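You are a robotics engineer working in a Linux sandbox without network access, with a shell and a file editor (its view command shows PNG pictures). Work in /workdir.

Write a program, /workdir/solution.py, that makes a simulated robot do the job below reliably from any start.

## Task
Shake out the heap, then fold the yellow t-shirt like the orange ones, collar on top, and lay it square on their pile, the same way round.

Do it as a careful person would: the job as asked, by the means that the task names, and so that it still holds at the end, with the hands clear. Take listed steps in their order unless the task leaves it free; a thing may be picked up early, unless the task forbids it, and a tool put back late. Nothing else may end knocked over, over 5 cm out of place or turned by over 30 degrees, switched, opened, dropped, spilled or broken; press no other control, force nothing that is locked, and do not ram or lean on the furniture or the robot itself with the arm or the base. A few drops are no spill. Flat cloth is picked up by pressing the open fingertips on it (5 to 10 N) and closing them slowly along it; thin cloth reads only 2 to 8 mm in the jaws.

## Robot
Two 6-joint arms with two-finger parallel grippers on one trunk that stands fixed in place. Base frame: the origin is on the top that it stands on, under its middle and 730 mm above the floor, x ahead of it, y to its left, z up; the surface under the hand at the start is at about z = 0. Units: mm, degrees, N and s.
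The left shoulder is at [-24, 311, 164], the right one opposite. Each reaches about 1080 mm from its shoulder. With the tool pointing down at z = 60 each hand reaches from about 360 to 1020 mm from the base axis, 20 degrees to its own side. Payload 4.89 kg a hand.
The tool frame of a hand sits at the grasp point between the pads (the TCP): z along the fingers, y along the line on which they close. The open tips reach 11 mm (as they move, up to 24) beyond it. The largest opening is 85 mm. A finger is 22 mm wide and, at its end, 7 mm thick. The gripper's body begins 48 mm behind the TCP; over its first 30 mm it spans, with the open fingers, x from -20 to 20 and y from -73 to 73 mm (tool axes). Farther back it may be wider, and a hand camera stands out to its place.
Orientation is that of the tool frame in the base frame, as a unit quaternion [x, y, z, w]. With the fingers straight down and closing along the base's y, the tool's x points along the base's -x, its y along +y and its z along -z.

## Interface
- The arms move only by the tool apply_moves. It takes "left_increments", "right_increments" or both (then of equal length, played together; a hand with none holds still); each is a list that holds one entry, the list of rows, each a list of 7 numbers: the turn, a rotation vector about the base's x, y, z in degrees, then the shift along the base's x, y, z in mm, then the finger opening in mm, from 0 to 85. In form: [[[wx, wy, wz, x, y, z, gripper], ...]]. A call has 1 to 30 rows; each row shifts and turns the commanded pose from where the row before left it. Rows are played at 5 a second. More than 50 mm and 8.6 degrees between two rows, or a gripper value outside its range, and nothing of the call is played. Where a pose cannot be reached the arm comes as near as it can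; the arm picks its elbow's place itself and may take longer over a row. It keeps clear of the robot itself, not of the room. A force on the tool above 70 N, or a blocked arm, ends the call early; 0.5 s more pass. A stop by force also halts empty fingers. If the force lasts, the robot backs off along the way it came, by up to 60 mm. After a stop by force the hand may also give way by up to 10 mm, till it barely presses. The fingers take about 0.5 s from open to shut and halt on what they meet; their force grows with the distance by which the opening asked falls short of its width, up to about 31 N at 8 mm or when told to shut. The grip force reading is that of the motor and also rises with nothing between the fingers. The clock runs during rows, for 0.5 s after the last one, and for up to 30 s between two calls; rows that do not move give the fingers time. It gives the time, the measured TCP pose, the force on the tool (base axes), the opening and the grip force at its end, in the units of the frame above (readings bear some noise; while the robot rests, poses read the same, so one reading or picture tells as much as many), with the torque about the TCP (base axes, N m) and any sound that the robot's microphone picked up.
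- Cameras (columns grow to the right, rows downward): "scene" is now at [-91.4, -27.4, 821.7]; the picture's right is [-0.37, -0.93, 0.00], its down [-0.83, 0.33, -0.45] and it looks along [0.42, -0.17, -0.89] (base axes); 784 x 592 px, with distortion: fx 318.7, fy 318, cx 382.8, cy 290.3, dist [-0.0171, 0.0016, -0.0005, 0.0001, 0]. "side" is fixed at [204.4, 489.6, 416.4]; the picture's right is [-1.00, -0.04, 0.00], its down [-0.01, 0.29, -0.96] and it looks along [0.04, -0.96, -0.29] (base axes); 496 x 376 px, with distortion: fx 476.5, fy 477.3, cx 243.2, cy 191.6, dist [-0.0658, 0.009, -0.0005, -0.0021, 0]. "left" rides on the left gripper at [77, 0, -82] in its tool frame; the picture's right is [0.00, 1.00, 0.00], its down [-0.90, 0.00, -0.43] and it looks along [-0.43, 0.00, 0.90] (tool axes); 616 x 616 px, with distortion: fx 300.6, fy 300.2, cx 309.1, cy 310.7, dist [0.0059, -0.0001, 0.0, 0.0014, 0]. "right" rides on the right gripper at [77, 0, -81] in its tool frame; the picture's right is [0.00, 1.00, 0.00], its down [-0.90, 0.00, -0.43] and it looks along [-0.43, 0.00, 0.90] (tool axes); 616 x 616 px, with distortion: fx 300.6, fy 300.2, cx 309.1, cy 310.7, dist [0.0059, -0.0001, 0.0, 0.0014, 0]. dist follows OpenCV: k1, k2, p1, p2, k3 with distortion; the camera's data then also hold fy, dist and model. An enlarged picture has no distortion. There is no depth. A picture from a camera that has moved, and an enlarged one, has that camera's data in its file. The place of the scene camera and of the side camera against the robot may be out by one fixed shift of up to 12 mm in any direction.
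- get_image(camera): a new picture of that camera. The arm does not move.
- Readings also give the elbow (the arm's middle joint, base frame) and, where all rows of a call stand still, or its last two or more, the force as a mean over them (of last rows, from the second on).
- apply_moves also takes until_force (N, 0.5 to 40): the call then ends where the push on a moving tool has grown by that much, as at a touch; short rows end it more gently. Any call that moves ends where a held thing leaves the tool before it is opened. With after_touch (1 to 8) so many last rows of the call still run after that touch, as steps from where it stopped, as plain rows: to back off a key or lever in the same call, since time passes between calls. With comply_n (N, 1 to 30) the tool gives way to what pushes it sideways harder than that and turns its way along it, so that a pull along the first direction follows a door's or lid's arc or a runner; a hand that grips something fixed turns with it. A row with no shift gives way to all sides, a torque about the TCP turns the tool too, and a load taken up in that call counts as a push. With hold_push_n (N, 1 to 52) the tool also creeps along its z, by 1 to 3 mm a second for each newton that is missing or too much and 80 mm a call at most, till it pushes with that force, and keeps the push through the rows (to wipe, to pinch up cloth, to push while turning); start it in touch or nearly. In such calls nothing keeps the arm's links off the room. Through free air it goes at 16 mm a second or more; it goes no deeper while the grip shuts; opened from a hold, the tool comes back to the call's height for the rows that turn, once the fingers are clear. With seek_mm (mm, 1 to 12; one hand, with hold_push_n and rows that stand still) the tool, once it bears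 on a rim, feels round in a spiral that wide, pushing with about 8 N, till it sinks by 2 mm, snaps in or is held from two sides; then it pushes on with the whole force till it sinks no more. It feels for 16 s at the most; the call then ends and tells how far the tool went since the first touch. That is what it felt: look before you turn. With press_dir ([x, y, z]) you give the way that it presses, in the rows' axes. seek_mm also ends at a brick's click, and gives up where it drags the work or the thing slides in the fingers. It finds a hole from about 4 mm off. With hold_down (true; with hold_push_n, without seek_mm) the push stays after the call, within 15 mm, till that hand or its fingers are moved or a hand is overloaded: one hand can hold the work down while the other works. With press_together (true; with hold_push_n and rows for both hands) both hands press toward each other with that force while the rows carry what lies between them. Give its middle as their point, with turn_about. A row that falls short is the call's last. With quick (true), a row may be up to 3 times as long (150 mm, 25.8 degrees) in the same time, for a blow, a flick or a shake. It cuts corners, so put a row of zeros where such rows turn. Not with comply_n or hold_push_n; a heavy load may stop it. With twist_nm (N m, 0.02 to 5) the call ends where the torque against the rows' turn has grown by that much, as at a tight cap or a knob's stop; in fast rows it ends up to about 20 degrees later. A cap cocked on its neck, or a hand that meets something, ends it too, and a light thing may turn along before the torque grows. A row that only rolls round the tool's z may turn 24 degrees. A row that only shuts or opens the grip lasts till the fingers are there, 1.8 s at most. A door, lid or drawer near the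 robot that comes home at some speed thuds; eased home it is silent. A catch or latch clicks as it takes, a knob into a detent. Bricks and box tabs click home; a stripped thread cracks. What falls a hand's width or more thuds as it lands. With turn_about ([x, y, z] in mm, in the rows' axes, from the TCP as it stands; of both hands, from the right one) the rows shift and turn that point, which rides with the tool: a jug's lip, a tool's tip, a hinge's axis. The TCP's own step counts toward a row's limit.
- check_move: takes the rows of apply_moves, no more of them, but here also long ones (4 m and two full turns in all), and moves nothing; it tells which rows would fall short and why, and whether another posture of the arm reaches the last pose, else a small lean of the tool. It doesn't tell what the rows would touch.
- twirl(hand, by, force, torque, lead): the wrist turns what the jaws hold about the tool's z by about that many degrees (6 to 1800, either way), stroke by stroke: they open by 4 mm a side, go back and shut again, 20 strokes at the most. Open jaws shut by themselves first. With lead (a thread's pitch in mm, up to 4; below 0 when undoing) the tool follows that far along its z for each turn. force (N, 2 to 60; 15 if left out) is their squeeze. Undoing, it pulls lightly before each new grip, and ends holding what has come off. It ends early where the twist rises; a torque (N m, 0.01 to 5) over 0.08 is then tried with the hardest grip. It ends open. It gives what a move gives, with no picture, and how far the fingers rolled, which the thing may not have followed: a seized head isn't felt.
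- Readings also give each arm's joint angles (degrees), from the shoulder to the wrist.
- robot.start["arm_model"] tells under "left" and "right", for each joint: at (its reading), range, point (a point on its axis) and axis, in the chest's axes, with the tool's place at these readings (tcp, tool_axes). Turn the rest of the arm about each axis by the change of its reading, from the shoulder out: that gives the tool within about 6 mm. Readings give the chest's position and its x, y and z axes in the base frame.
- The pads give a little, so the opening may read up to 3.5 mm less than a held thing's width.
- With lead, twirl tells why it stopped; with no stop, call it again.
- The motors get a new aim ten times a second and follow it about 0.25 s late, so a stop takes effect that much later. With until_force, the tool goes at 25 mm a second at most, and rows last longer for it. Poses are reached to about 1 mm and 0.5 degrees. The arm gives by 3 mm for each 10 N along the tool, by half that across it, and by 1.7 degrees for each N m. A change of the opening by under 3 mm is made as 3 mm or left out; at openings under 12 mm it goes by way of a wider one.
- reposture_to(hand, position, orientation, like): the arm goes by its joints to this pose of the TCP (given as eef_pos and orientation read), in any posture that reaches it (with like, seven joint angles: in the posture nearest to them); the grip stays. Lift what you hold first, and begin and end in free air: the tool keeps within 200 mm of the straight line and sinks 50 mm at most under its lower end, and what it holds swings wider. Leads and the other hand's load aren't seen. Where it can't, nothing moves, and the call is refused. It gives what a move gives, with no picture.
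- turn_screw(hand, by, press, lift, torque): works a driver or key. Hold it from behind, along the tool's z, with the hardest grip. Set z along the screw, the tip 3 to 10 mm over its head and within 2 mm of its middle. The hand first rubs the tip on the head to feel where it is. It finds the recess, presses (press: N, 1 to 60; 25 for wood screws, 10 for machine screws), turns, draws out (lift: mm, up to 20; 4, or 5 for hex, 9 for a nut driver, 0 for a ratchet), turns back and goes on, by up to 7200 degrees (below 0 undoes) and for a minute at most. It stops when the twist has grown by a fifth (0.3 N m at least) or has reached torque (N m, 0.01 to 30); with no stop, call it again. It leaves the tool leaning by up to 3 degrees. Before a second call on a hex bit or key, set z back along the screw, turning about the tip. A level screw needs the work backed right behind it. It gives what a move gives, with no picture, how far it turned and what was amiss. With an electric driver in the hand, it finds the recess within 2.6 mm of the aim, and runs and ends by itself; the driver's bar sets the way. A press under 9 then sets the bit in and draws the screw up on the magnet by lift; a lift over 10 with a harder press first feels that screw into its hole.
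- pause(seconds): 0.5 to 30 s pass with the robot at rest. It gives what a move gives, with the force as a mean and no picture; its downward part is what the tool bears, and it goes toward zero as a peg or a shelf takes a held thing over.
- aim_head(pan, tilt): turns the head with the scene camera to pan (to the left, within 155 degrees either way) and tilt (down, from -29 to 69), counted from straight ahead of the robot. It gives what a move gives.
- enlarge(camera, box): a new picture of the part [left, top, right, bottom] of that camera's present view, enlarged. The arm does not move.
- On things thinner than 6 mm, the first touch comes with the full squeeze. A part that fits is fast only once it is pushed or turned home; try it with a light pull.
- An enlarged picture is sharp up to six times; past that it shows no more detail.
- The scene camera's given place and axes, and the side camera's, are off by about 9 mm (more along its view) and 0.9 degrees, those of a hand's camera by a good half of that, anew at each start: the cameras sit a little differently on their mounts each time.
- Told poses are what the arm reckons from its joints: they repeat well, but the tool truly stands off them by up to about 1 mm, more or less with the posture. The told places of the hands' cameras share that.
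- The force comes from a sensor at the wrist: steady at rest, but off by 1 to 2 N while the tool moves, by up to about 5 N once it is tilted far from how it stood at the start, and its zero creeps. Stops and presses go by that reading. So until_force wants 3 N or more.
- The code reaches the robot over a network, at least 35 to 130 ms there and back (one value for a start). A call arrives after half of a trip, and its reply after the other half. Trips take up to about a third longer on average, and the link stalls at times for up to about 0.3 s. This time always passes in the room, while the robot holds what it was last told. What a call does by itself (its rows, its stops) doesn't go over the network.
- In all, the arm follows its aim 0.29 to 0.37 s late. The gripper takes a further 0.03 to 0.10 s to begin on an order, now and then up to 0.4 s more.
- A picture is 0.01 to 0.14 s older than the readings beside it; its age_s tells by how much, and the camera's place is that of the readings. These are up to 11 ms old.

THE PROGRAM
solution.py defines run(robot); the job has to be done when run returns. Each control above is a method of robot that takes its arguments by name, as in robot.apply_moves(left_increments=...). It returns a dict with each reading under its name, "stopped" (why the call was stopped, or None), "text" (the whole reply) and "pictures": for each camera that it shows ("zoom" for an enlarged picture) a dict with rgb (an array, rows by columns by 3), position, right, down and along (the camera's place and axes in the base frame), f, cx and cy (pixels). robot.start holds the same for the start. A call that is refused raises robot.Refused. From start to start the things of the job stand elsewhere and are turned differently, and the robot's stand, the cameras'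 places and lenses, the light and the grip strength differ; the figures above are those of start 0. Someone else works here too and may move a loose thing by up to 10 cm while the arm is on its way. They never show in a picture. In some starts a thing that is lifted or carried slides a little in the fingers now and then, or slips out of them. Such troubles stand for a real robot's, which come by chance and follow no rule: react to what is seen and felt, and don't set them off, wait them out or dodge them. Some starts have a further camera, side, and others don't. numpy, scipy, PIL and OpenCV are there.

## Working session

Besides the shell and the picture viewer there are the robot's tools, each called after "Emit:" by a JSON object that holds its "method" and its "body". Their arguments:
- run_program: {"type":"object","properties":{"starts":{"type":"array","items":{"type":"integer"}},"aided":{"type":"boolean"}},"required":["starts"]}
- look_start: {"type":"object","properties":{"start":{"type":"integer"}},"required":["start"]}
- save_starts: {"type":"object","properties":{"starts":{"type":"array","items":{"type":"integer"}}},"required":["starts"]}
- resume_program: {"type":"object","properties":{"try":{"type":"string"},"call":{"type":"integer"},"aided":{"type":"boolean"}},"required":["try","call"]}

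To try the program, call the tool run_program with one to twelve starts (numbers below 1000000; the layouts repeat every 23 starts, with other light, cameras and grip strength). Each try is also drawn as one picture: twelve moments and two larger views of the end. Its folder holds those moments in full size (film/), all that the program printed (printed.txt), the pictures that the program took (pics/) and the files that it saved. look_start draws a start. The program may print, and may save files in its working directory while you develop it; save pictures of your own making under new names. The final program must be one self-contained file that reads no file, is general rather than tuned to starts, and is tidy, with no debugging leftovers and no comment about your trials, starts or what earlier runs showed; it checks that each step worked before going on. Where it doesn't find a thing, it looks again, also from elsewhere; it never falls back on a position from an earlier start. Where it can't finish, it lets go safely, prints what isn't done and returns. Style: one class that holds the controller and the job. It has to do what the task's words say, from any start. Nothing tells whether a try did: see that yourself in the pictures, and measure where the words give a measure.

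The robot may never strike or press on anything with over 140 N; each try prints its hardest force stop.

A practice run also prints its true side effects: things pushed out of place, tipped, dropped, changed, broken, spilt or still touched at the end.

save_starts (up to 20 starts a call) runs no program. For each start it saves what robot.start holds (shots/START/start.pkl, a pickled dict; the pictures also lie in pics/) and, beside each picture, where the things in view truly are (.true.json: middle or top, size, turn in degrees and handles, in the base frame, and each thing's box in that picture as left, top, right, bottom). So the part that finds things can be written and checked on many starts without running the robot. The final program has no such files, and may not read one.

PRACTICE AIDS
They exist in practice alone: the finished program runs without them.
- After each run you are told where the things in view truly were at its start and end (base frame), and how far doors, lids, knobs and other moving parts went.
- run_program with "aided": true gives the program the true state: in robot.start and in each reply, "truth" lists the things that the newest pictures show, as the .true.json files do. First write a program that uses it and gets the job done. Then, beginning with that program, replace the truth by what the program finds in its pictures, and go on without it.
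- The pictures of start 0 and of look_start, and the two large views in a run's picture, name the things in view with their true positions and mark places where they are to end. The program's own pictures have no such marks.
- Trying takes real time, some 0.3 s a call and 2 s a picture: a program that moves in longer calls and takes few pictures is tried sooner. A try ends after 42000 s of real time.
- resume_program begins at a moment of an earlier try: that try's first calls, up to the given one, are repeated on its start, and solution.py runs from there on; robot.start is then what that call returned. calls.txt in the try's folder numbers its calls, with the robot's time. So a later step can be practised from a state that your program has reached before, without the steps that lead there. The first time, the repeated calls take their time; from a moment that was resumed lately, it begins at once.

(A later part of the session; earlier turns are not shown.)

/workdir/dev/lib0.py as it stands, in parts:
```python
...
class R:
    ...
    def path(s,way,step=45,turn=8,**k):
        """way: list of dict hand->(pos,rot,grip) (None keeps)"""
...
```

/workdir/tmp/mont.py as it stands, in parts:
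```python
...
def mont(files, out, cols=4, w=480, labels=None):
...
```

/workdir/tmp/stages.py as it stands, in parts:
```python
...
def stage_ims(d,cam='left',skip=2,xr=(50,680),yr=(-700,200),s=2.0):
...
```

```bash
cd /workdir; cat dev/mock.py dev/runmock.py tmp/geo.py tmp/mont.py tmp/stages.py tmp/t2.py; cat dev/layouts.json; ls runs
```

```text
"""Rough local stand-in for the robot: PBD single-sheet cloth, flat-shaded pictures. Only for catching bugs."""
import numpy as np, cv2, pickle, json, time, os, math
from scipy.spatial.transform import Rotation as Rot
import sys; sys.path.insert(0,'/workdir/tmp')
from geo import project, ray
HALF=[(0,0),(165,0),(165,285),(205,262),(250,372),(165,440),(62,470),(0,462)]
POLY=np.array(HALF+[(-a,b) for a,b in HALF[::-1][1:-1]],np.float32)
class Refused(Exception): pass
class Cloth:
    def __init__(s,h=22.):
        from scipy.spatial import Delaunay
        pts=[]
        for a,b in zip(POLY,np.roll(POLY,-1,0)):
            n=max(1,round(np.linalg.norm(b-a)/h)); pts+=[a+(b-a)*i/n for i in range(n)]
        for j,v in enumerate(np.arange(0,500,h*.866)):
            for u in np.arange(-300,300,h)+h/2*(j%2):
                if cv2.pointPolygonTest(POLY,(float(u),float(v)),True)>h*.55: pts.append((u,v))
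        s.uv=np.array(pts,float); T=Delaunay(s.uv).simplices
        ar=lambda t:(s.uv[t[1]]-s.uv[t[0]])[0]*(s.uv[t[2]]-s.uv[t[0]])[1]-(s.uv[t[1]]-s.uv[t[0]])[1]*(s.uv[t[2]]-s.uv[t[0]])[0]
        s.T=np.array([t if ar(t)>0 else t[::-1] for t in T if cv2.pointPolygonTest(POLY,tuple(map(float,s.uv[t].mean(0))),True)>1])
        E={}
        for t in s.T:
            for i in range(3): E.setdefault(tuple(sorted((t[i],t[(i+1)%3]))),[]).append(t[(i+2)%3])
        s.E=np.array(list(E)); s.L=np.linalg.norm(s.uv[s.E[:,0]]-s.uv[s.E[:,1]],axis=1)
        import scipy.sparse as sp
        n=len(s.uv); m=len(s.E)
        s.D=sp.csr_matrix((np.r_[np.ones(m),-np.ones(m)],(np.r_[np.arange(m),np.arange(m)],np.r_[s.E[:,0],s.E[:,1]])),shape=(m,n))
        r=[];c=[];v=[];k=0
        for e,o in E.items():
            if len(o)==2:
                ids=[*e,*o]; w=np.linalg.svd(np.vstack([s.uv[ids].T-s.uv[ids].mean(0)[:,None],np.ones(4)]))[2][-1]
                r+=[k]*4;c+=ids;v+=list(w);k+=1
        B=sp.csr_matrix((v,(r,c)),shape=(k,n)); s.K=(B.T@B).tocsr()
        s.dt=1/100; s.ks=60.; s.kb=0.25; s.pins={}; s.fac={}
        s.key=[int(np.argmin(np.linalg.norm(s.uv-p,axis=1))) for p in [(-165,0),(165,0),(-250,372),(250,372),(0,462)]]
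        s.layer=np.zeros(n); s.t=0
    def solver(s,ids):
        import scipy.sparse as sp, scipy.sparse.linalg as sl
        k=tuple(ids)
        if k not in s.fac:
            d=np.ones(len(s.uv)); d[list(ids)]+=300
            s.fac={k:sl.splu((sp.diags(d)+s.ks*s.D.T@s.D+s.kb*s.K).tocsc())}
        return s.fac[k]
    def step(s,targets,floor,wx,wy):
        s.t+=s.dt; x0=s.x; s.v*=0.975; s.v[:,2]-=9810*s.dt
        y=x0+s.v*s.dt; ids=[i for h in s.pins for i in s.pins[h][0]]; S=s.solver(ids); x=y.copy(); f=floor(x0)+2
        ext=np.zeros_like(x) if not hasattr(s,'ext') else s.ext
        for it in range(6):
            d=s.D@x; d*=(s.L/np.maximum(np.linalg.norm(d,axis=1),1e-6))[:,None]
            rhs=y+s.ks*(s.D.T@d)+ext
            for h,(I,off) in s.pins.items(): rhs[I]+=300*(targets[h]+off)
            x=S.solve(rhs)
            ext[:,2]=np.maximum(ext[:,2]+(f-x[:,2]),0)
            t=ext[:,:2]-(x-x0)[:,:2]; n=np.linalg.norm(t,axis=1); ext[:,:2]=t*np.minimum(1,0.7*ext[:,2]/np.maximum(n,1e-9))[:,None]
        s.ext=ext; x[:,0]=np.minimum(x[:,0],wx-2); x[:,1]=np.maximum(x[:,1],wy+2); x[:,2]=np.maximum(x[:,2],f-3)
        s.v=(x-x0)/s.dt; s.x=x; up=x[:,2]>f+12; s.layer[up]=s.t
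class Mock:
    Refused=Refused
    def __init__(s,start,out=None,aided=True,seed=0,slips=()):
        s.out=out; s.aided=aided; s.n=0; s.rng=np.random.default_rng(seed+start); s.slips=list(slips)
        if out: os.makedirs(out,exist_ok=True); os.system(f'rm -f {out}/*.png')
        s.start=pickle.load(open(f'/workdir/shots/{start}/start.pkl','rb')); st=s.start
        s.L=json.load(open('/workdir/dev/layouts.json'))[str(start%23)]
        s.wx,s.wy=s.L['wall']; s.p={};s.R={};s.g={};s.mount={}; s.clock=0.
        for h in('left','right'):
            s.p[h]=np.array(st[h+'_eef_pos']); s.R[h]=Rot.from_quat(st[h+'_orientation']).as_matrix(); s.g[h]=85.
            c=st['pictures'][h]; s.mount[h]={k:s.R[h].T@(c[k]-(s.p[h] if k=='position' else 0)) for k in('position','right','down','along')}
        c=s.c=Cloth(); hc=np.array(s.L['heap']); a=s.rng.uniform(0,6.28)
        q=(c.uv-[0,235])@np.array([[np.cos(a),np.sin(a)],[-np.sin(a),np.cos(a)]])
        c.x=np.c_[q*0.38+hc,45+40*np.sin(q[:,0]/22)*np.cos(q[:,1]/25)]; c.v=np.zeros_like(c.x); s.asleep=True; s.rest=0
        s.F={h:np.zeros(3) for h in s.p}
        if aided: s.start['truth']=s.truth()
    def floor(s,x):
        px,py,a=s.L['pile']; a=np.radians(a); d=x[:,:2]-[px,py]; u=d@[np.cos(a),np.sin(a)]; v=d@[-np.sin(a),np.cos(a)]
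        return 47*np.clip(np.minimum(135-abs(u),120-abs(v))/14,0,1)
    def truth(s):
        c=s.c; k=c.x[c.key].round().tolist(); px,py,a=s.L['pile']
        return [dict(name='yellow t-shirt',centre=c.x.mean(0).round().tolist(),own_corners=k[:4],neck=k[4],lies_open=0.5),dict(name='folded orange t-shirt',centre=[px,py,37],yaw=a-90,size=[215,244,21])]
    def tip(s,h): return s.p[h]+24*s.R[h][:,2]
    def read(s,stopped=None):
        r=dict(stopped=stopped,text='',clock=round(s.clock,1),pictures={})
        for h in s.p:
            r[h+'_eef_pos']=s.p[h].round(1).tolist(); r[h+'_orientation']=Rot.from_matrix(s.R[h]).as_quat().round(3).tolist(); r[h+'_force']=s.F[h].tolist()
            r[h+'_finger_gap']=max(s.g[h],3.5) if h in s.c.pins else s.g[h]; r[h+'_grasp_force']=20. if s.g[h]<1 else 0.
        return r
    def sim(s,T,a=None):
        c=s.c; b={h:s.tip(h) for h in s.p}; a=a or b; n=round(T/c.dt); s.clock+=T
        if c.pins: s.asleep=False; s.rest=0
        if s.asleep: return
        for i in range(n): c.step({h:a[h]+(b[h]-a[h])*(i+1)/n for h in b},s.floor,s.wx,s.wy)
        s.rest+=T
        if s.rest>1.2: s.asleep=True; c.v*=0
    def apply_moves(s,left_increments=None,right_increments=None,quick=False,until_force=None,hold_push_n=None,press_dir=None,**kw):
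        rows={h:np.array(r[0],float) for h,r in(('left',left_increments),('right',right_increments)) if r is not None}
        n={len(r) for r in rows.values()}; k=3 if quick else 1
        assert len(n)==1 and 1<=max(n)<=30 and not(quick and hold_push_n)
        for r in rows.values():
            assert np.isfinite(r).all()
            if np.linalg.norm(r[:,:3],axis=1).max()>8.6*k or np.linalg.norm(r[:,3:6],axis=1).max()>50*k or r[:,6].min()<0 or r[:,6].max()>85: raise Refused('row too long')
        stopped=None; c=s.c
        for i in range(max(n)):
            a={h:s.tip(h) for h in s.p}; T=0.2
            for h,r in rows.items():
                s.p[h]=s.p[h]+r[i,3:6]; R=Rot.from_rotvec(r[i,:3],degrees=True).as_matrix(); s.R[h]=R@s.R[h]
                if h in c.pins: c.pins[h]=(c.pins[h][0],c.pins[h][1]@R.T)
                if hold_push_n: s.p[h][2]-=np.clip(s.tip(h)[2]-s.floor(s.tip(h)[None])[0]-2,0,4)
                if until_force: T=max(T,np.linalg.norm(r[i,3:6])/25)
                if r[i,6]<1 and s.g[h]>=1:
                    t=s.tip(h); d=c.x-t; I=np.where((np.hypot(d[:,0],d[:,1])<21)&(d[:,2]>-(25 if t[2]<100 else 10))&(d[:,2]<60))[0]
                    if len(I): c.pins[h]=(I,d[I]*[1,1,0])
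                if r[i,6]>8: c.pins.pop(h,None)
                if not r[i,:6].any() and r[i,6]!=s.g[h]: T=0.5
                s.g[h]=r[i,6]
            s.sim(T,a)
            if s.slips and s.clock>s.slips[0] and c.pins and c.x[:,2].max()>150:
                s.slips.pop(0); c.pins.pop(list(c.pins)[0]); stopped='the held thing left the tool'; break
            if until_force and len(c.pins)==2:
                (I,o),(J,p)=c.pins['left'],c.pins['right']
                if (np.linalg.norm(c.x[I][:,None]-c.x[J],axis=-1)-np.linalg.norm(c.uv[I][:,None]-c.uv[J],axis=-1)).max()>4: stopped='touch'; break
        s.sim(0.5); s.n+=1
        return s.read(stopped)
    def pause(s,seconds): s.sim(seconds); s.n+=1; return s.read()
    def aim_head(s,pan,tilt): s.sim(1.); s.n+=1; return s.read()
    def check_move(s,**k): return s.read()
    def render(s,cam):
        p=dict(s.start['pictures'][cam])
        if cam in s.p:
            for k,v in s.mount[cam].items(): p[k]=s.R[cam]@v+(s.p[cam] if k=='position' else 0)
        H,W=p['rgb'].shape[:2]; im=np.zeros((H,W,3),np.uint8); im[:]=(150,130,100)
        def poly(P,col,sub=1):
            P=np.array(P,float)
            if sub>1: P=np.vstack([a+(b-a)*np.arange(sub)[:,None]/sub for a,b in zip(P,np.roll(P,-1,0))])
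            q=P-p['position']; z=q@p['along']; P=P[z>0.35*np.linalg.norm(q,axis=1)]
            if len(P)>2: cv2.fillPoly(im,[(project(p,P)*8).astype(np.int32)],col,shift=3)
        for i in range(8):
            for j in range(12):
                x0,y0=s.wx-93.75*i,s.wy+100*j; poly([(x0,y0,0),(x0-94,y0,0),(x0-94,y0+100,0),(x0,y0+100,0)],(125,92,72))
        px,py,a=s.L['pile']; a=np.radians(a); M=np.array([[np.cos(a),np.sin(a)],[-np.sin(a),np.cos(a)]])
        def pp(P,z,col): poly(np.c_[np.array(P)@M+[px,py],np.full(len(P),z)],col,6)
        box=lambda a,b:[(a,b),(a,-b),(-a,-b),(-a,b)]; circ=lambda x,y,r:[(x+r*np.cos(t),y+r*np.sin(t)) for t in np.arange(0,6.28,.4)]
        pp(box(150,125),6,(215,215,215))
        for z in(10,20,30,40): pp(box(122,107),z,(205,125,78))
        pp(circ(-10,0,30),45,(240,238,235)); pp([(-20,0),(-90,55),(-90,-55)],45,(85,112,90))
        for z,r in((0,125),(60,90),(110,40)): poly([(*q,z) for q in circ(s.wx-148,s.wy+993,r)],(70,90,130))
        c=s.c; X=c.x[c.T]; nrm=np.cross(X[:,1]-X[:,0],X[:,2]-X[:,0]); front=((p['position']-X[:,0])*nrm).sum(1)>0
        fl=s.floor(c.x); order=np.argsort(np.maximum((c.x[:,2]-fl)[c.T].mean(1),12)*1e3+c.layer[c.T].mean(1))
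        U=(project(p,c.x)*8).astype(np.int32); ok=((c.x-p['position'])@p['along']>30)[c.T].all(1); m=c.uv[c.T].mean(1)
        for t in order:
            if not ok[t]: continue
            col=(190,160,72)
            if front[t]:
                if np.hypot(m[t,0],m[t,1]-338)<30: col=(240,238,235)
                elif 258<m[t,1]<328-abs(m[t,0])*1.2: col=(85,112,90)
            cv2.fillConvexPoly(im,U[c.T[t]],col,shift=3)
        for h in s.p:
            for k in np.arange(8,260,14):
                for side in(-1,1):
                    q=s.tip(h)-s.R[h][:,2]*(k+(10 if s.g[h]>70 else 0))+s.R[h][:,1]*side*((s.g[h]/2+5) if k<90 else 15); z=(q-p['position'])@p['along']
                    if z>45: cv2.circle(im,tuple(project(p,q).astype(int).tolist()),int(p['f']*(9 if k<100 else 30)/z),(35,34,33),-1)
        p['rgb']=np.clip(im+s.rng.normal(0,2,im.shape),0,255).astype(np.uint8); return p
    def get_image(s,camera):
        p=s.render(camera); s.n+=1; s.clock+=0.1; r=s.read(); r['pictures']={camera:p}
        if s.aided: r['truth']=s.truth()
        if s.out: cv2.imwrite(f'{s.out}/{s.n:03d}_{camera}.png',p['rgb'][:,:,::-1])
        return r
    def enlarge(s,camera,box):
        r=s.get_image(camera); r['pictures']={'zoom':r['pictures'][camera]}; return r
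import sys,os,importlib.util,time
sys.path[:0]=['/workdir/dev','/workdir/tmp']
from mock import Mock
spec=importlib.util.spec_from_file_location('sol',sys.argv[1]); m=importlib.util.module_from_spec(spec); spec.loader.exec_module(m)
for a in sys.argv[2:]:
    s,_,seed=a.partition(':'); out=f'/workdir/tmp/mock{s}'; r=Mock(int(s),out,seed=int(seed or 0)); os.chdir(out)
    if os.path.exists('log.txt'): os.remove('log.txt')
    t=time.time(); print(a,end=' '); m.run(r); print('   real',round(time.time()-t),'clock',round(r.clock))
import numpy as np, cv2, pickle, json
def load_pic(path):
    d=json.load(open(path.replace('.png','.json')))
    p={k:(np.array(v) if isinstance(v,list) else v) for k,v in d.items()}
    p['rgb']=cv2.imread(path)[:,:,::-1].copy()
    return p
def project(p,P):
    P=np.asarray(P,float)-p['position']
    z=P@p['along']; x=P@p['right']/z; y=P@p['down']/z
    if 'dist' in p:
        k1,k2,p1,p2,k3=p['dist']; r2=x*x+y*y
        g=1+k1*r2+k2*r2*r2+k3*r2**3
        x,y=x*g+2*p1*x*y+p2*(r2+2*x*x), y*g+p1*(r2+2*y*y)+2*p2*x*y
    u=p['f']*x+p['cx']; v=p.get('fy',p['f'])*y+p['cy']
    u=np.where(z>1,u,-1e4)
    return np.stack([u,v],-1)
def ray(p,uv):
    uv=np.asarray(uv,float).reshape(-1,1,2)
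    K=np.array([[p['f'],0,p['cx']],[0,p.get('fy',p['f']),p['cy']],[0,0,1]])
    n=cv2.undistortPoints(uv,K,np.array(p.get('dist',np.zeros(5)),float)).reshape(-1,2)
    return n[:,:1]*p['right']+n[:,1:]*p['down']+p['along']
def onplane(p,uv,z=0):
    d=ray(p,uv); t=(z-p['position'][2])/d[:,2]
    return p['position']+d*t[:,None]
def ortho(p,z=0,xr=(-250,750),yr=(-850,750),s=1.5,grid=True):
    xs=np.arange(xr[1],xr[0],-s); ys=np.arange(yr[1],yr[0],-s)
    Y,X=np.meshgrid(ys,xs)
    uv=project(p,np.stack([X,Y,np.full_like(X,z)],-1)).astype(np.float32)
    im=cv2.remap(p['rgb'][:,:,::-1],uv[...,0],uv[...,1],cv2.INTER_LINEAR)
    if grid:
        o=im.copy()
        for x in range(-1000,1000,100):
            r=int((xr[1]-x)/s); cv2.line(o,(0,r),(im.shape[1],r),(255,255,255),1); cv2.putText(im,str(x),(2,r-2),0,0.4,(0,255,255),1)
        for y in range(-1000,1000,100):
            c=int((yr[1]-y)/s); cv2.line(o,(c,0),(c,im.shape[0]),(255,255,255),1); cv2.putText(im,str(y),(c+2,im.shape[0]-4),0,0.4,(0,255,255),1)
        im=cv2.addWeighted(im,0.8,o,0.2,0)
    return im
import sys, cv2, numpy as np
def mont(files, out, cols=4, w=480, labels=None):
    ims=[]
    for i,f in enumerate(files):
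        im=cv2.imread(f) if isinstance(f,str) else f
        h=int(im.shape[0]*w/im.shape[1]); im=cv2.resize(im,(w,h),interpolation=cv2.INTER_AREA)
        cv2.putText(im,str(labels[i]) if labels else (f[-28:] if isinstance(f,str) else str(i)),(4,16),0,0.5,(0,255,255),1)
        ims.append(im)
    H=max(i.shape[0] for i in ims)
    ims=[np.pad(i,((0,H-i.shape[0]),(0,0),(0,0))) for i in ims]
    while len(ims)%cols: ims.append(np.zeros_like(ims[0]))
    cv2.imwrite(out,np.vstack([np.hstack(ims[i:i+cols]) for i in range(0,len(ims),cols)]))
if __name__=='__main__':
    mont(sys.argv[4:],sys.argv[1],int(sys.argv[2]),int(sys.argv[3]))
import sys,glob,re; sys.path[:0]=['tmp']
from geo import *; from mont import mont
def stage_ims(d,cam='left',skip=2,xr=(50,680),yr=(-700,200),s=2.0):
    log=open(d+'/log.txt').read().split('\n'); out=[]
    for f in sorted(glob.glob(f'{d}/pics/*_{cam}.png'))[skip:]:
        n=int(f.split('/')[-1][:3]); im=ortho(load_pic(f),5,xr,yr,s,grid=False)
        for i,l in enumerate(log):
            if l.startswith(f'#{n} ') and log[i+1].strip().startswith('T '):
                T=eval(log[i+1].strip()[2:])
                for k,c in enumerate(T['own_corners']+[T['neck']]):
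                    p=(int((yr[1]-c[1])/s),int((xr[1]-c[0])/s)); cv2.circle(im,p,3,[(0,0,255),(0,0,255),(255,0,0),(255,0,0),(255,255,255)][k],-1)
        out.append((im,f"{d.split('_')[-1]} #{n}"))
    return out
if __name__=='__main__':
    ims=[];lab=[]; cols=int(sys.argv[2])
    for i in sys.argv[3:]:
        o=stage_ims(f'runs/{sys.argv[1]}_start{i}')[-cols:]
        while len(o)<cols: o.append((np.zeros_like(o[0][0]),''))
        ims+=[a for a,b in o]; lab+=[b for a,b in o]
    mont(ims,'tmp/m1.png',cols,400,lab)
import sys,pickle,json,time,glob; sys.path[:0]=['tmp','dev']
from lib import *; from geo import load_pic,ortho; from mont import mont
class Fake:
    def __init__(s,i): s.start=pickle.load(open(f'shots/0/start.pkl','rb'))
L=json.load(open('dev/layouts.json'))
def show(path,last=430,crop=(slice(40,360),slice(230,660))):
    f=ShirtFolder(Fake(0)); i=int(path.split('start')[1].split('/')[0]); f.wall_x,f.wall_y=L[str(i%23)]['wall']
    p=load_pic(path); p['last_row']=last
    im=np.clip(np.exp(f.top_view(p,5.)[0])-6,0,255).astype(np.uint8)[:,:,::-1].copy()
    try: mask=f.shirt_mask(f.colours(p,5.))
    except Trouble: return im[crop],'none'
    t=time.time(); m=f.match_pattern(mask); C=f.find_corners(mask,m); t=time.time()-t
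    o,A=m['frame']
    for q,ok in zip(f.to_map(o+m['points']@A),m['fits']): cv2.circle(im,tuple(q.round().astype(int).tolist()),1,(0,255,0) if ok else (0,0,255),-1)
    for (k,s),(tip,out,c) in C.items():
        q=tuple(f.to_map(tip).astype(int).tolist()); cv2.circle(im,q,5,(255,0,0) if k=='sleeve' else (255,0,255),2); cv2.putText(im,f'{c:.1f}',(q[0]+6,q[1]),0,0.45,(255,255,255),1)
    return im[crop],f"{i} {path[-12:-4]} {m['score']:.0f} {t:.2f}s"
if __name__=='__main__':
    R=[show(f'runs/006_start{a}/pics/{b:03d}_left.png') for a,b in [(5,29),(6,29),(9,28),(10,28),(12,28),(13,28),(2,34),(3,36),(7,36),(22,35),(6,43),(6,55),(9,42),(10,42),(10,54),(12,42),(12,55),(2,47),(3,49),(7,50),(7,63),(13,42),(13,54),(6,9),(2,17),(22,17),(7,25),(6,17),(3,9),(22,25)]]
    mont([a for a,b in R],'tmp/m1.png',5,380,[b for a,b in R])
{"0": {"wall": [650.0, -660.0], "heap": [283.0, -137.0], "type": "A", "pile": [248.0, 127.0, 2.0]}, "1": {"wall": [500.0, -710.0], "heap": [113.0, -169.0], "type": "B", "pile": [65, 215, -2]}, "2": {"wall": [650.0, -660.0], "heap": [263.0, -119.0], "type": "B", "pile": [274.0, 109.0, 2.0]}, "3": {"wall": [650.0, -660.0], "heap": [263.0, -119.0], "type": "B", "pile": [232.0, 190.0, 0.0]}, "4": {"wall": [500.0, -710.0], "heap": [113.0, -169.0], "type": "B", "pile": [60, 200, 0]}, "5": {"wall": [650.0, -660.0], "heap": [283.0, -137.0], "type": "A", "pile": [241.0, 142.0, 8.0]}, "6": {"wall": [650.0, -660.0], "heap": [283.0, -137.0], "type": "A", "pile": [193, 220, 0]}, "7": {"wall": [650.0, -660.0], "heap": [263.0, -119.0], "type": "B", "pile": [207, 169, 3]}, "8": {"wall": [650.0, -660.0], "heap": [263.0, -119.0], "type": "B", "pile": [230.0, 216.0, -4.0]}, "9": {"wall": [650.0, -660.0], "heap": [283.0, -137.0], "type": "A", "pile": [226, 205, 15]}, "10":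 {"wall": [650.0, -660.0], "heap": [283.0, -137.0], "type": "A", "pile": [244.0, 128.0, 0.0]}, "11": {"wall": [600.0, -710.0], "heap": [233.0, -187.0], "type": "A", "pile": [135, 210, 3]}, "12": {"wall": [650.0, -660.0], "heap": [283.0, -137.0], "type": "A", "pile": [237, 152, 2]}, "13": {"wall": [600.0, -610.0], "heap": [233.0, -87.0], "type": "A", "pile": [160, 215, 3]}, "14": {"wall": [650.0, -660.0], "heap": [283.0, -137.0], "type": "A", "pile": [267.0, 136.0, -1.0]}, "15": {"wall": [650.0, -660.0], "heap": [283.0, -137.0], "type": "A", "pile": [217, 193, 3]}, "16": {"wall": [650.0, -660.0], "heap": [283.0, -137.0], "type": "A", "pile": [225.0, 174.0, 1.0]}, "17": {"wall": [650.0, -660.0], "heap": [263.0, -119.0], "type": "B", "pile": [236.0, 183.0, -6.0]}, "18": {"wall": [600.0, -710.0], "heap": [213.0, -169.0], "type": "B", "pile": [140, 210, 0]}, "19": {"wall": [600.0, -710.0], "heap": [233.0, -187.0], "type": "A", "pile": [140, 210, 0]}, "20": {"wall": [650.0, -660.0], "heap": [263.0, -119.0], "type": "B", "pile": [218.0, 207.0, 4.0]}, "21": {"wall": [600.0, -610.0], "heap": [213.0, -69.0], "type": "B", "pile": [160, 215, 0]}, "22": {"wall": [650.0, -610.0], "heap": [283.0, -87.0], "type": "A", "pile": [219.0, 180.0, 9.0]}}002_start1
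004_start0
005_start0
005_start10
005_start12
005_start14
005_start15
005_start2
005_start3
005_start5
005_start6
005_start7
005_start8
005_start9
006_start0
006_start10
006_start12
006_start13
006_start2
006_start22
006_start3
006_start5
006_start6
006_start7
006_start8
006_start9
```

View /workdir/start0/pics/000_scene.png

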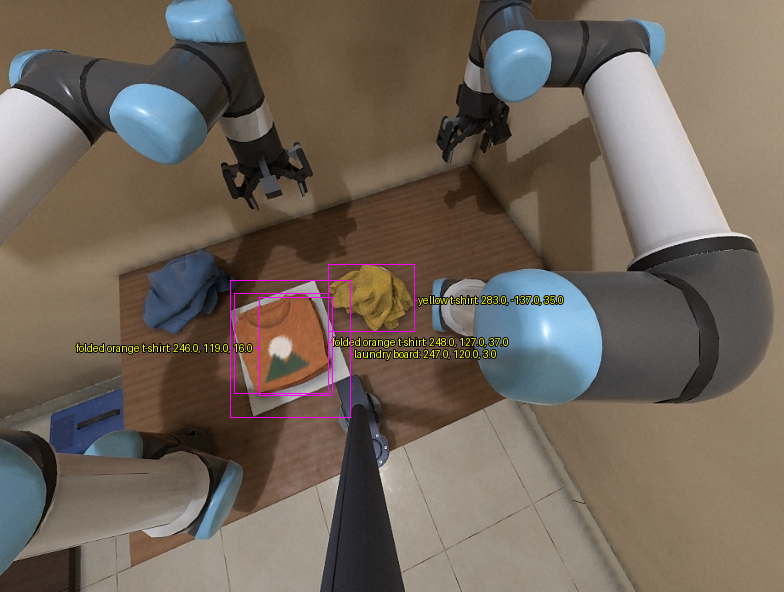

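View /workdir/tmp/m2.png

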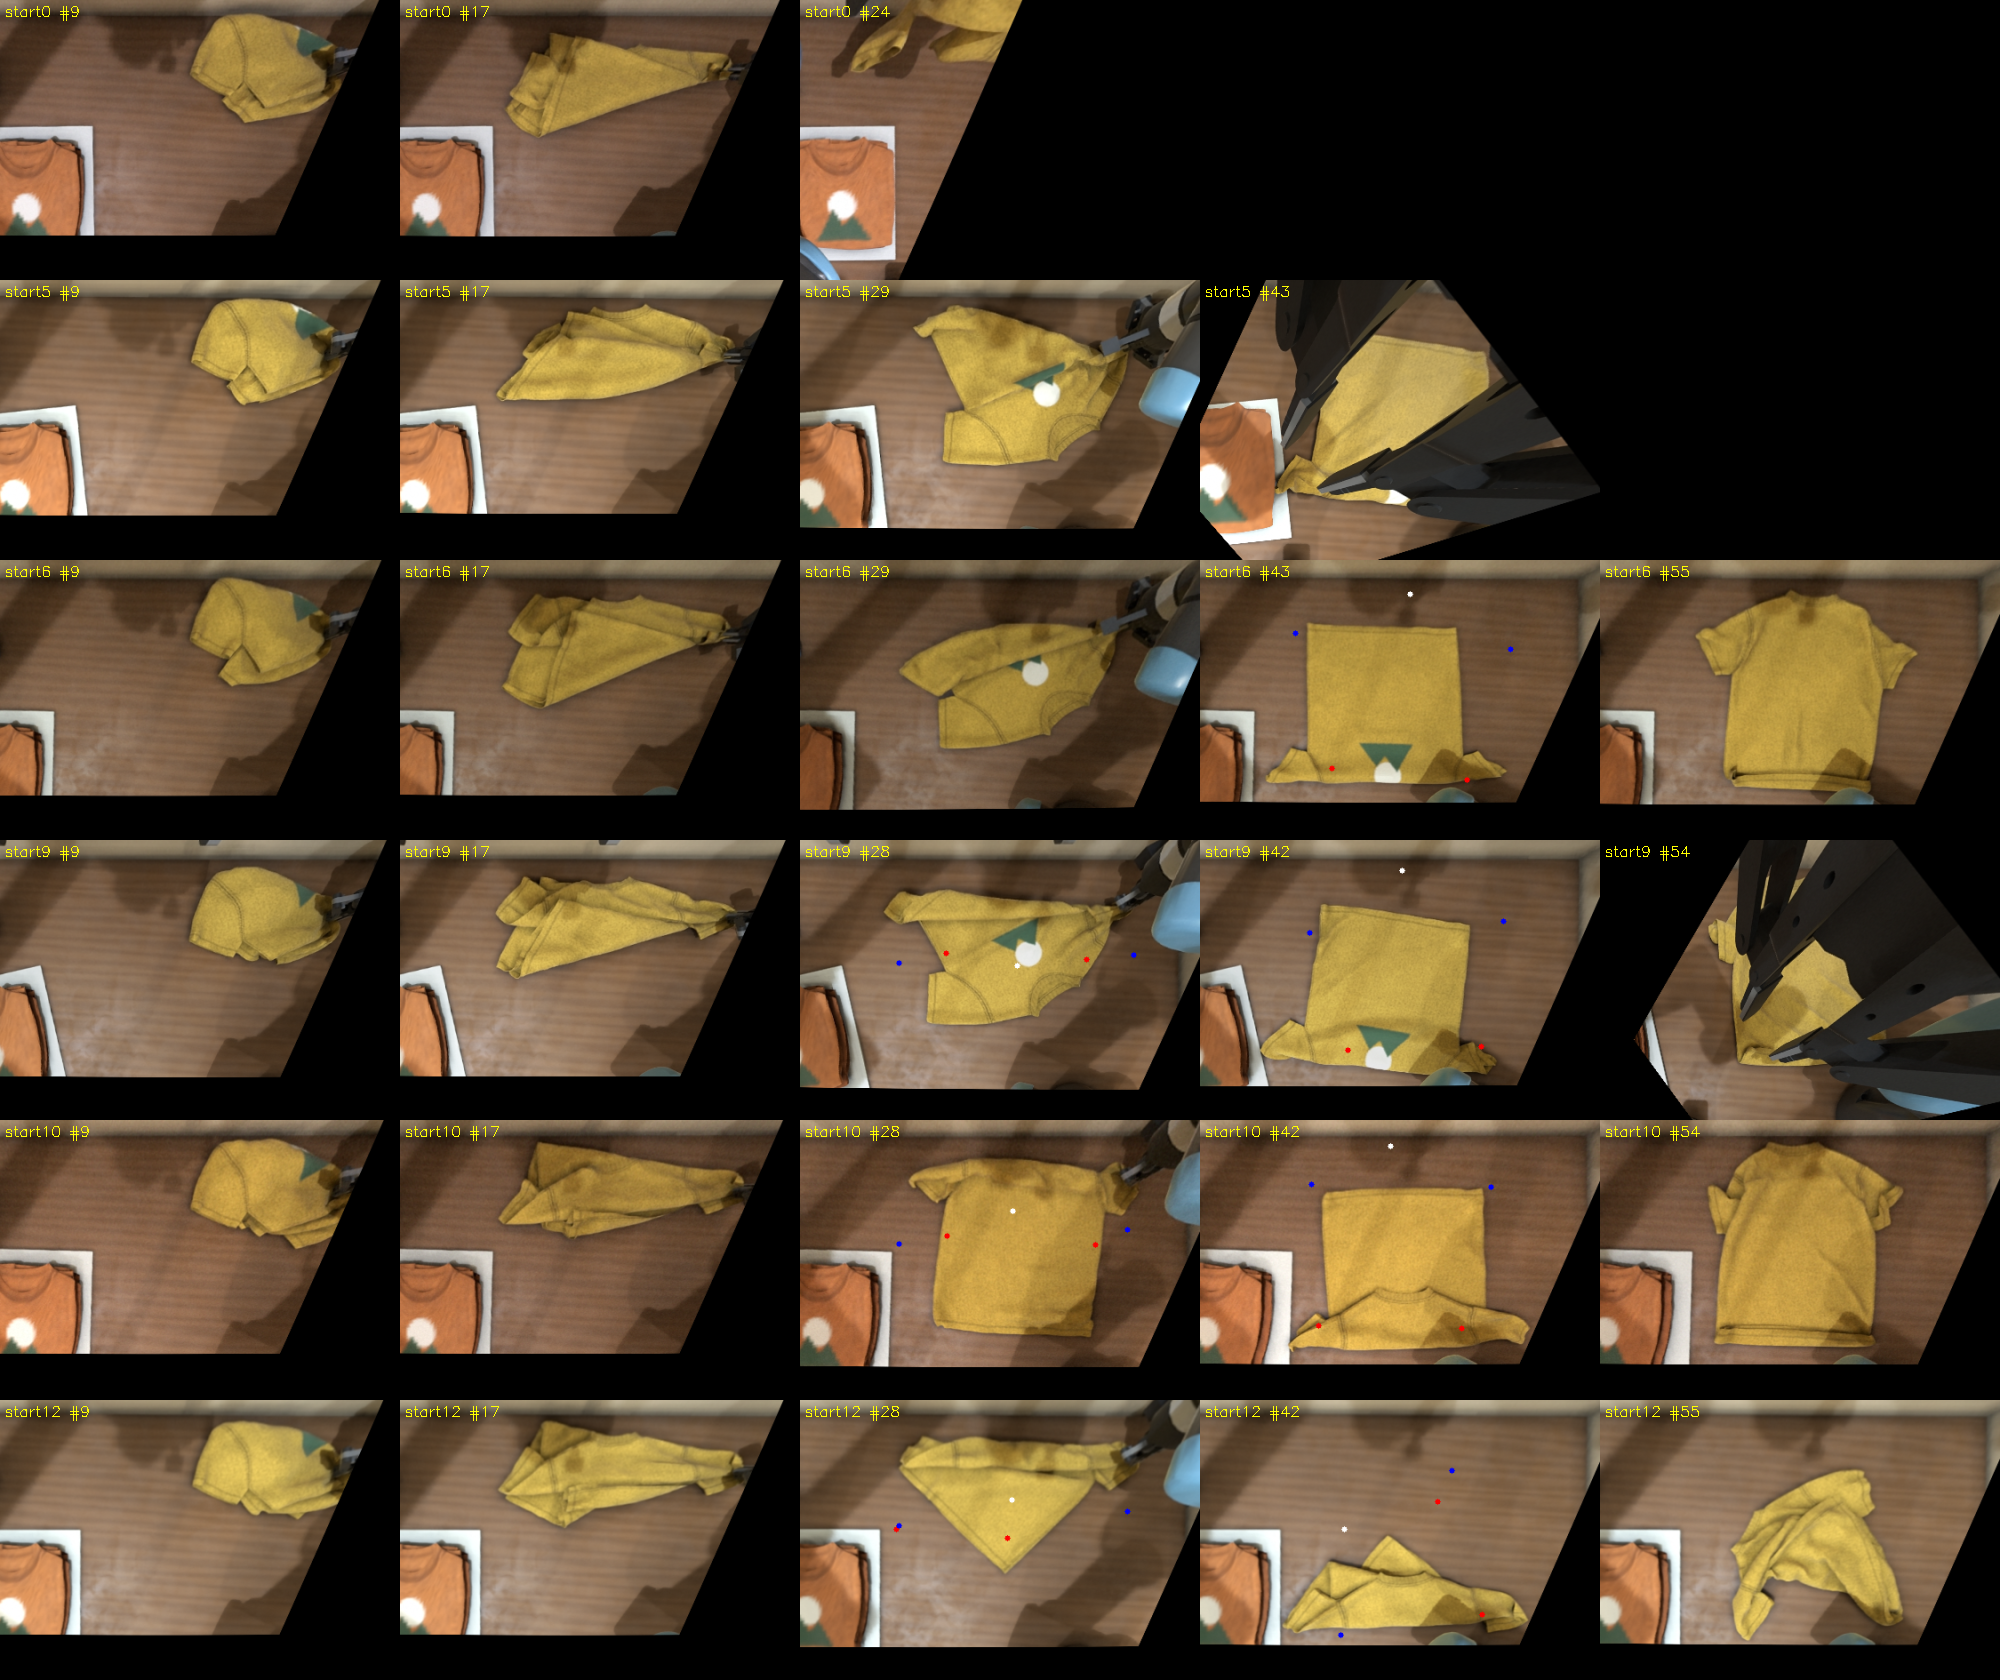

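```bash
cd /workdir; python3 - <<'E'
import sys; sys.path[:0]=['tmp']
from stages import *
ims=[];lab=[]
for i in (2,3,7,8,22,13):
    o=stage_ims(f'runs/006_start{i}',skip=1)[:6]
    while len(o)<6: o.append((np.zeros_like(o[0][0]),''))
    ims+=[a for a,b in o]; lab+=[b for a,b in o]
mont(ims,'tmp/m1.png',6,320,lab)
E
sed -n 1,200p runs/006_start6/log.txt | cut -c1-150 | grep -v '^      T' | head -120
```

```text
START 6
#1 t=1.3 real=4 aim_head [] {'pan': -30, 'tilt': 52} 
#2 t=3.4 real=7 apply_moves [3] {'quick': True} 
      left [323, 178, 430, 0, 0, 0] F [0.2, -0.4, 0.1] gap 85.0
      right [371, -252, 430, 0, 0, 0] F [0.0, -1.0, -0.6] gap 85.0
#3 t=None real=2 get_image [] {'camera': 'left'} 
#4 t=None real=2 get_image [] {'camera': 'right'} 
pile [191.1, 212.1] -0.2 [213.7, 195.8]
heap [286.8, -136.7]
#5 t=16.2 real=897 apply_moves [7] {'quick': True} 
      left [322, 379, 430, 0, 0, 0] F [-0.3, -0.3, 0.2] gap 85.0
      right [287, -137, 75, 0, 0, 0] F [0.7, -1.5, -0.5] gap 4.7
#6 t=21.6 real=226 apply_moves [23] {'quick': True} 
      left [411, -42, 399, 0, 0, 0] F [-0.1, 0.1, 0.4] gap 85.0
      right [507, -511, 30, 0, 0, -7] F [-0.1, -0.1, 0.7] gap 3.1
#7 t=None real=6 get_image [] {'camera': 'left'} 
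tip [502.0, -226.0] [-0.3, 0.9] length 285.4
#8 t=22.7 real=48 apply_moves [1] {'quick': True} 
      right [507, -511, 29, 0, 0, -7] F [0.0, -0.3, 0.3] gap 40.6
#9 t=24.8 real=74 apply_moves [7] {'quick': True} 
      left [322, 378, 431, 0, 0, 0] F [-0.3, -0.3, 0.1] gap 85.0
      right [509, -243, 3, -71, 0, 0] F [0.3, -0.5, 0.3] gap 40.6
#10 t=31.9 real=335 apply_moves [5] {'hold_push_n': 7.0} 
      right [509, -243, 2, -71, 0, 0] F [-0.6, -0.2, 7.4] gap 4.7
#11 t=34.5 real=106 apply_moves [8] {'quick': True} 
      right [486, 48, 641, -71, 27, 0] F [0.1, -0.9, -1.8] gap 4.7
#12 t=None real=5 get_image [] {'camera': 'scene'} 
#13 t=37.6 real=119 apply_moves [11] {'quick': True} 
      left [412, -41, 400, 0, 0, 0] F [-0.5, 0.4, 0.3] gap 85.0
      right [507, -512, 29, -71, 20, 0] F [-0.5, -0.3, -0.4] gap 4.7
#14 t=None real=5 get_image [] {'camera': 'left'} 
tip [394.0, -30.0] [-0.2, 1.0] length 494.5
#15 t=39.8 real=95 apply_moves [7] {'quick': True} 
      left [398, -48, 2, -78, 0, 0] F [-0.1, 0.2, 0.7] gap 40.6
#16 t=47.1 real=366 apply_moves [5] {'hold_push_n': 7.0} 
      left [398, -48, 2, -78, 0, 0] F [0.4, 0.5, 7.2] gap 2.7
#17 t=49.6 real=122 apply_moves [5] {'quick': True} 
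      left [412, -60, 380, -78, 0, 0] F [-0.3, -0.2, -0.4] gap 2.3
      right [413, -513, 380, -71, 20, 0] F [-0.2, -0.6, -1.1] gap 4.7
#18 t=53.0 real=151 apply_moves [12] {'until_force': 4.0} STOP clock: 53.0
left_eef_pos: [411.4, -2.9, 403.5]
left_orientation: [0.631, 0.775, 0.0, -0.003]
left_force: [-0.4, -3.3, -0.5]
left_moment: [-0.08, -0.06, 0.01]
left_finger_gap: 2.3
left_grasp_force: 7.2
left_joint angles: [36.2, 6.4, 0.0, 74.9, 80.9, 90.1, -42.0]
left_elbow: [94.2, 386.0, 586.0]
right
      left [411, -3, 380, -78, 0, 0] F [-0.4, -3.3, -0.5] gap 2.3
      right [412, -571, 380, -71, 20, 0] F [-1.0, 2.4, -1.4] gap 4.7
taut 562.1
#19 t=None real=5 get_image [] {'camera': 'scene'} 
#20 t=57.1 real=186 apply_moves [16] {'quick': True} 
      left [532, 51, 26, -78, 0, 0] F [-0.3, -2.7, 0.2] gap 2.3
      right [531, -509, 24, -71, 10, -10] F [0.6, 1.5, 0.7] gap 4.3
#21 t=59.1 real=101 apply_moves [6] {'quick': True} 
      left [392, -150, 429, 0, 0, 0] F [-0.1, 0.0, 0.0] gap 85.0
#22 t=None real=6 get_image [] {'camera': 'left'} 
#23 t=None real=7 get_image [] {'camera': 'scene'} 
apex [258.0, -126.0] [-0.8, 0.5]
sleeve [266.0, -114.0] [-0.6, 0.8]
#24 t=61.2 real=86 apply_moves [6] {'quick': True} 
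      left [276, -129, 3, -53, 0, 0] F [-0.4, -0.2, 0.7] gap 40.2
#25 t=68.3 real=339 apply_moves [5] {'hold_push_n': 7.0} 
      left [278, -129, 2, -53, 0, 0] F [1.0, -0.2, 7.1] gap 4.3
right holds 3
#26 t=70.4 real=91 apply_moves [7] {'quick': True} 
      left [410, -72, 520, -53, 0, 0] F [0.2, -0.6, -0.5] gap 4.3
      right [412, -491, 519, -71, 10, -10] F [0.4, -1.1, -0.6] gap 4.3
#27 t=73.5 real=115 apply_moves [12] {'until_force': 4.0} 
      left [412, -11, 520, -53, 0, 0] F [-0.4, -1.9, -0.2] gap 4.3
      right [413, -551, 520, -71, 10, -10] F [0.9, 0.8, -0.5] gap 2.0
taut 534.0
#28 t=None real=5 get_image [] {'camera': 'scene'} 
#29 t=79.2 real=214 apply_moves [19] {'quick': True} 
      left [202, 42, 25, -53, 0, 18] F [-0.9, -0.8, 0.5] gap 4.3
      right [209, -491, 33, -71, -19, -10] F [1.1, 0.0, -0.6] gap 2.0
#30 t=81.1 real=45 apply_moves [6] {'quick': True} 
      left [411, -91, 450, 0, 0, 0] F [-0.6, -0.3, 0.0] gap 85.0
      right [391, -481, 450, 0, 0, 0] F [0.9, 0.0, -1.0] gap 85.0
#31 t=None real=1 get_image [] {'camera': 'right'} 
#32 t=None real=2 get_image [] {'camera': 'scene'} 
#33 t=None real=1 get_image [] {'camera': 'left'} 
right 0 [528.0, -374.0] [0.8, -0.6]
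left 1 [536.0, -42.0] [0.7, 0.7]
#34 t=83.2 real=15 apply_moves [6] {'quick': True} 
      left [524, -55, 2, 44, 0, 0] F [-0.5, 0.0, 0.2] gap 40.2
      right [515, -362, 2, -40, 0, 0] F [-0.1, -0.6, 0.5] gap 40.2
#35 t=90.5 real=257 apply_moves [5] {'hold_push_n': 7.0} 
      left [523, -56, 2, 44, 0, 0] F [0.3, -0.5, 6.6] gap 3.9
      right [516, -362, 2, -40, 0, 0] F [2.0, 0.5, 6.8] gap 4.7
#36 t=92.8 real=66 apply_moves [7] {'quick': True} 
      left [411, -133, 519, 44, 0, -7] F [0.3, 0.2, 0.0] gap 3.9
      right [411, -422, 519, -40, 0, 0] F [-0.1, -1.0, -0.7] gap 4.3
#37 t=94.7 real=43 apply_moves [12] {'until_force': 4.0} STOP clock: 94.7
left_eef_pos: [411.6, -108.7, 541.3]
left_orientation: [-0.371, 0.926, -0.06, -0.023]
left_force: [-0.2, -2.8, -0.5]
left_moment: [-0.1, -0.04, 0.04]
left_finger_gap: 3.9
left_grasp_force: 7.0
left_joint angles: [42.1, 23.5, 0.0, 32.6, 61.1, 84.6, 86.0]
left_elbow: [180.9, 301.0, 554.0]

      left [412, -112, 517, 44, 0, -7] F [-0.2, -2.8, -0.5] gap 3.9
      right [411, -444, 519, -40, 0, 0] F [0.7, 2.2, -0.7] gap 4.3
taut 326.2
#38 t=None real=3 get_image [] {'camera': 'scene'} 
#39 t=99.5 real=108 apply_moves [19] {'quick': True} 
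      left [192, -95, 26, 44, 10, -10] F [1.7, -1.5, 0.1] gap 3.9
      right [191, -421, 25, -40, -38, 0] F [0.9, 1.7, -0.9] gap 4.3
#40 t=101.5 real=35 apply_moves [6] {'quick': True} 
      left [411, -91, 450, 0, 0, 0] F [-0.1, 0.1, 0.1] gap 85.0
      right [393, -482, 450, 0, 0, 0] F [0.0, -1.4, 0.0] gap 85.0
#41 t=None real=2 get_image [] {'camera': 'right'} 
#42 t=None real=1 get_image [] {'camera': 'scene'} 
#43 t=None real=1 get_image [] {'camera': 'left'} 
```

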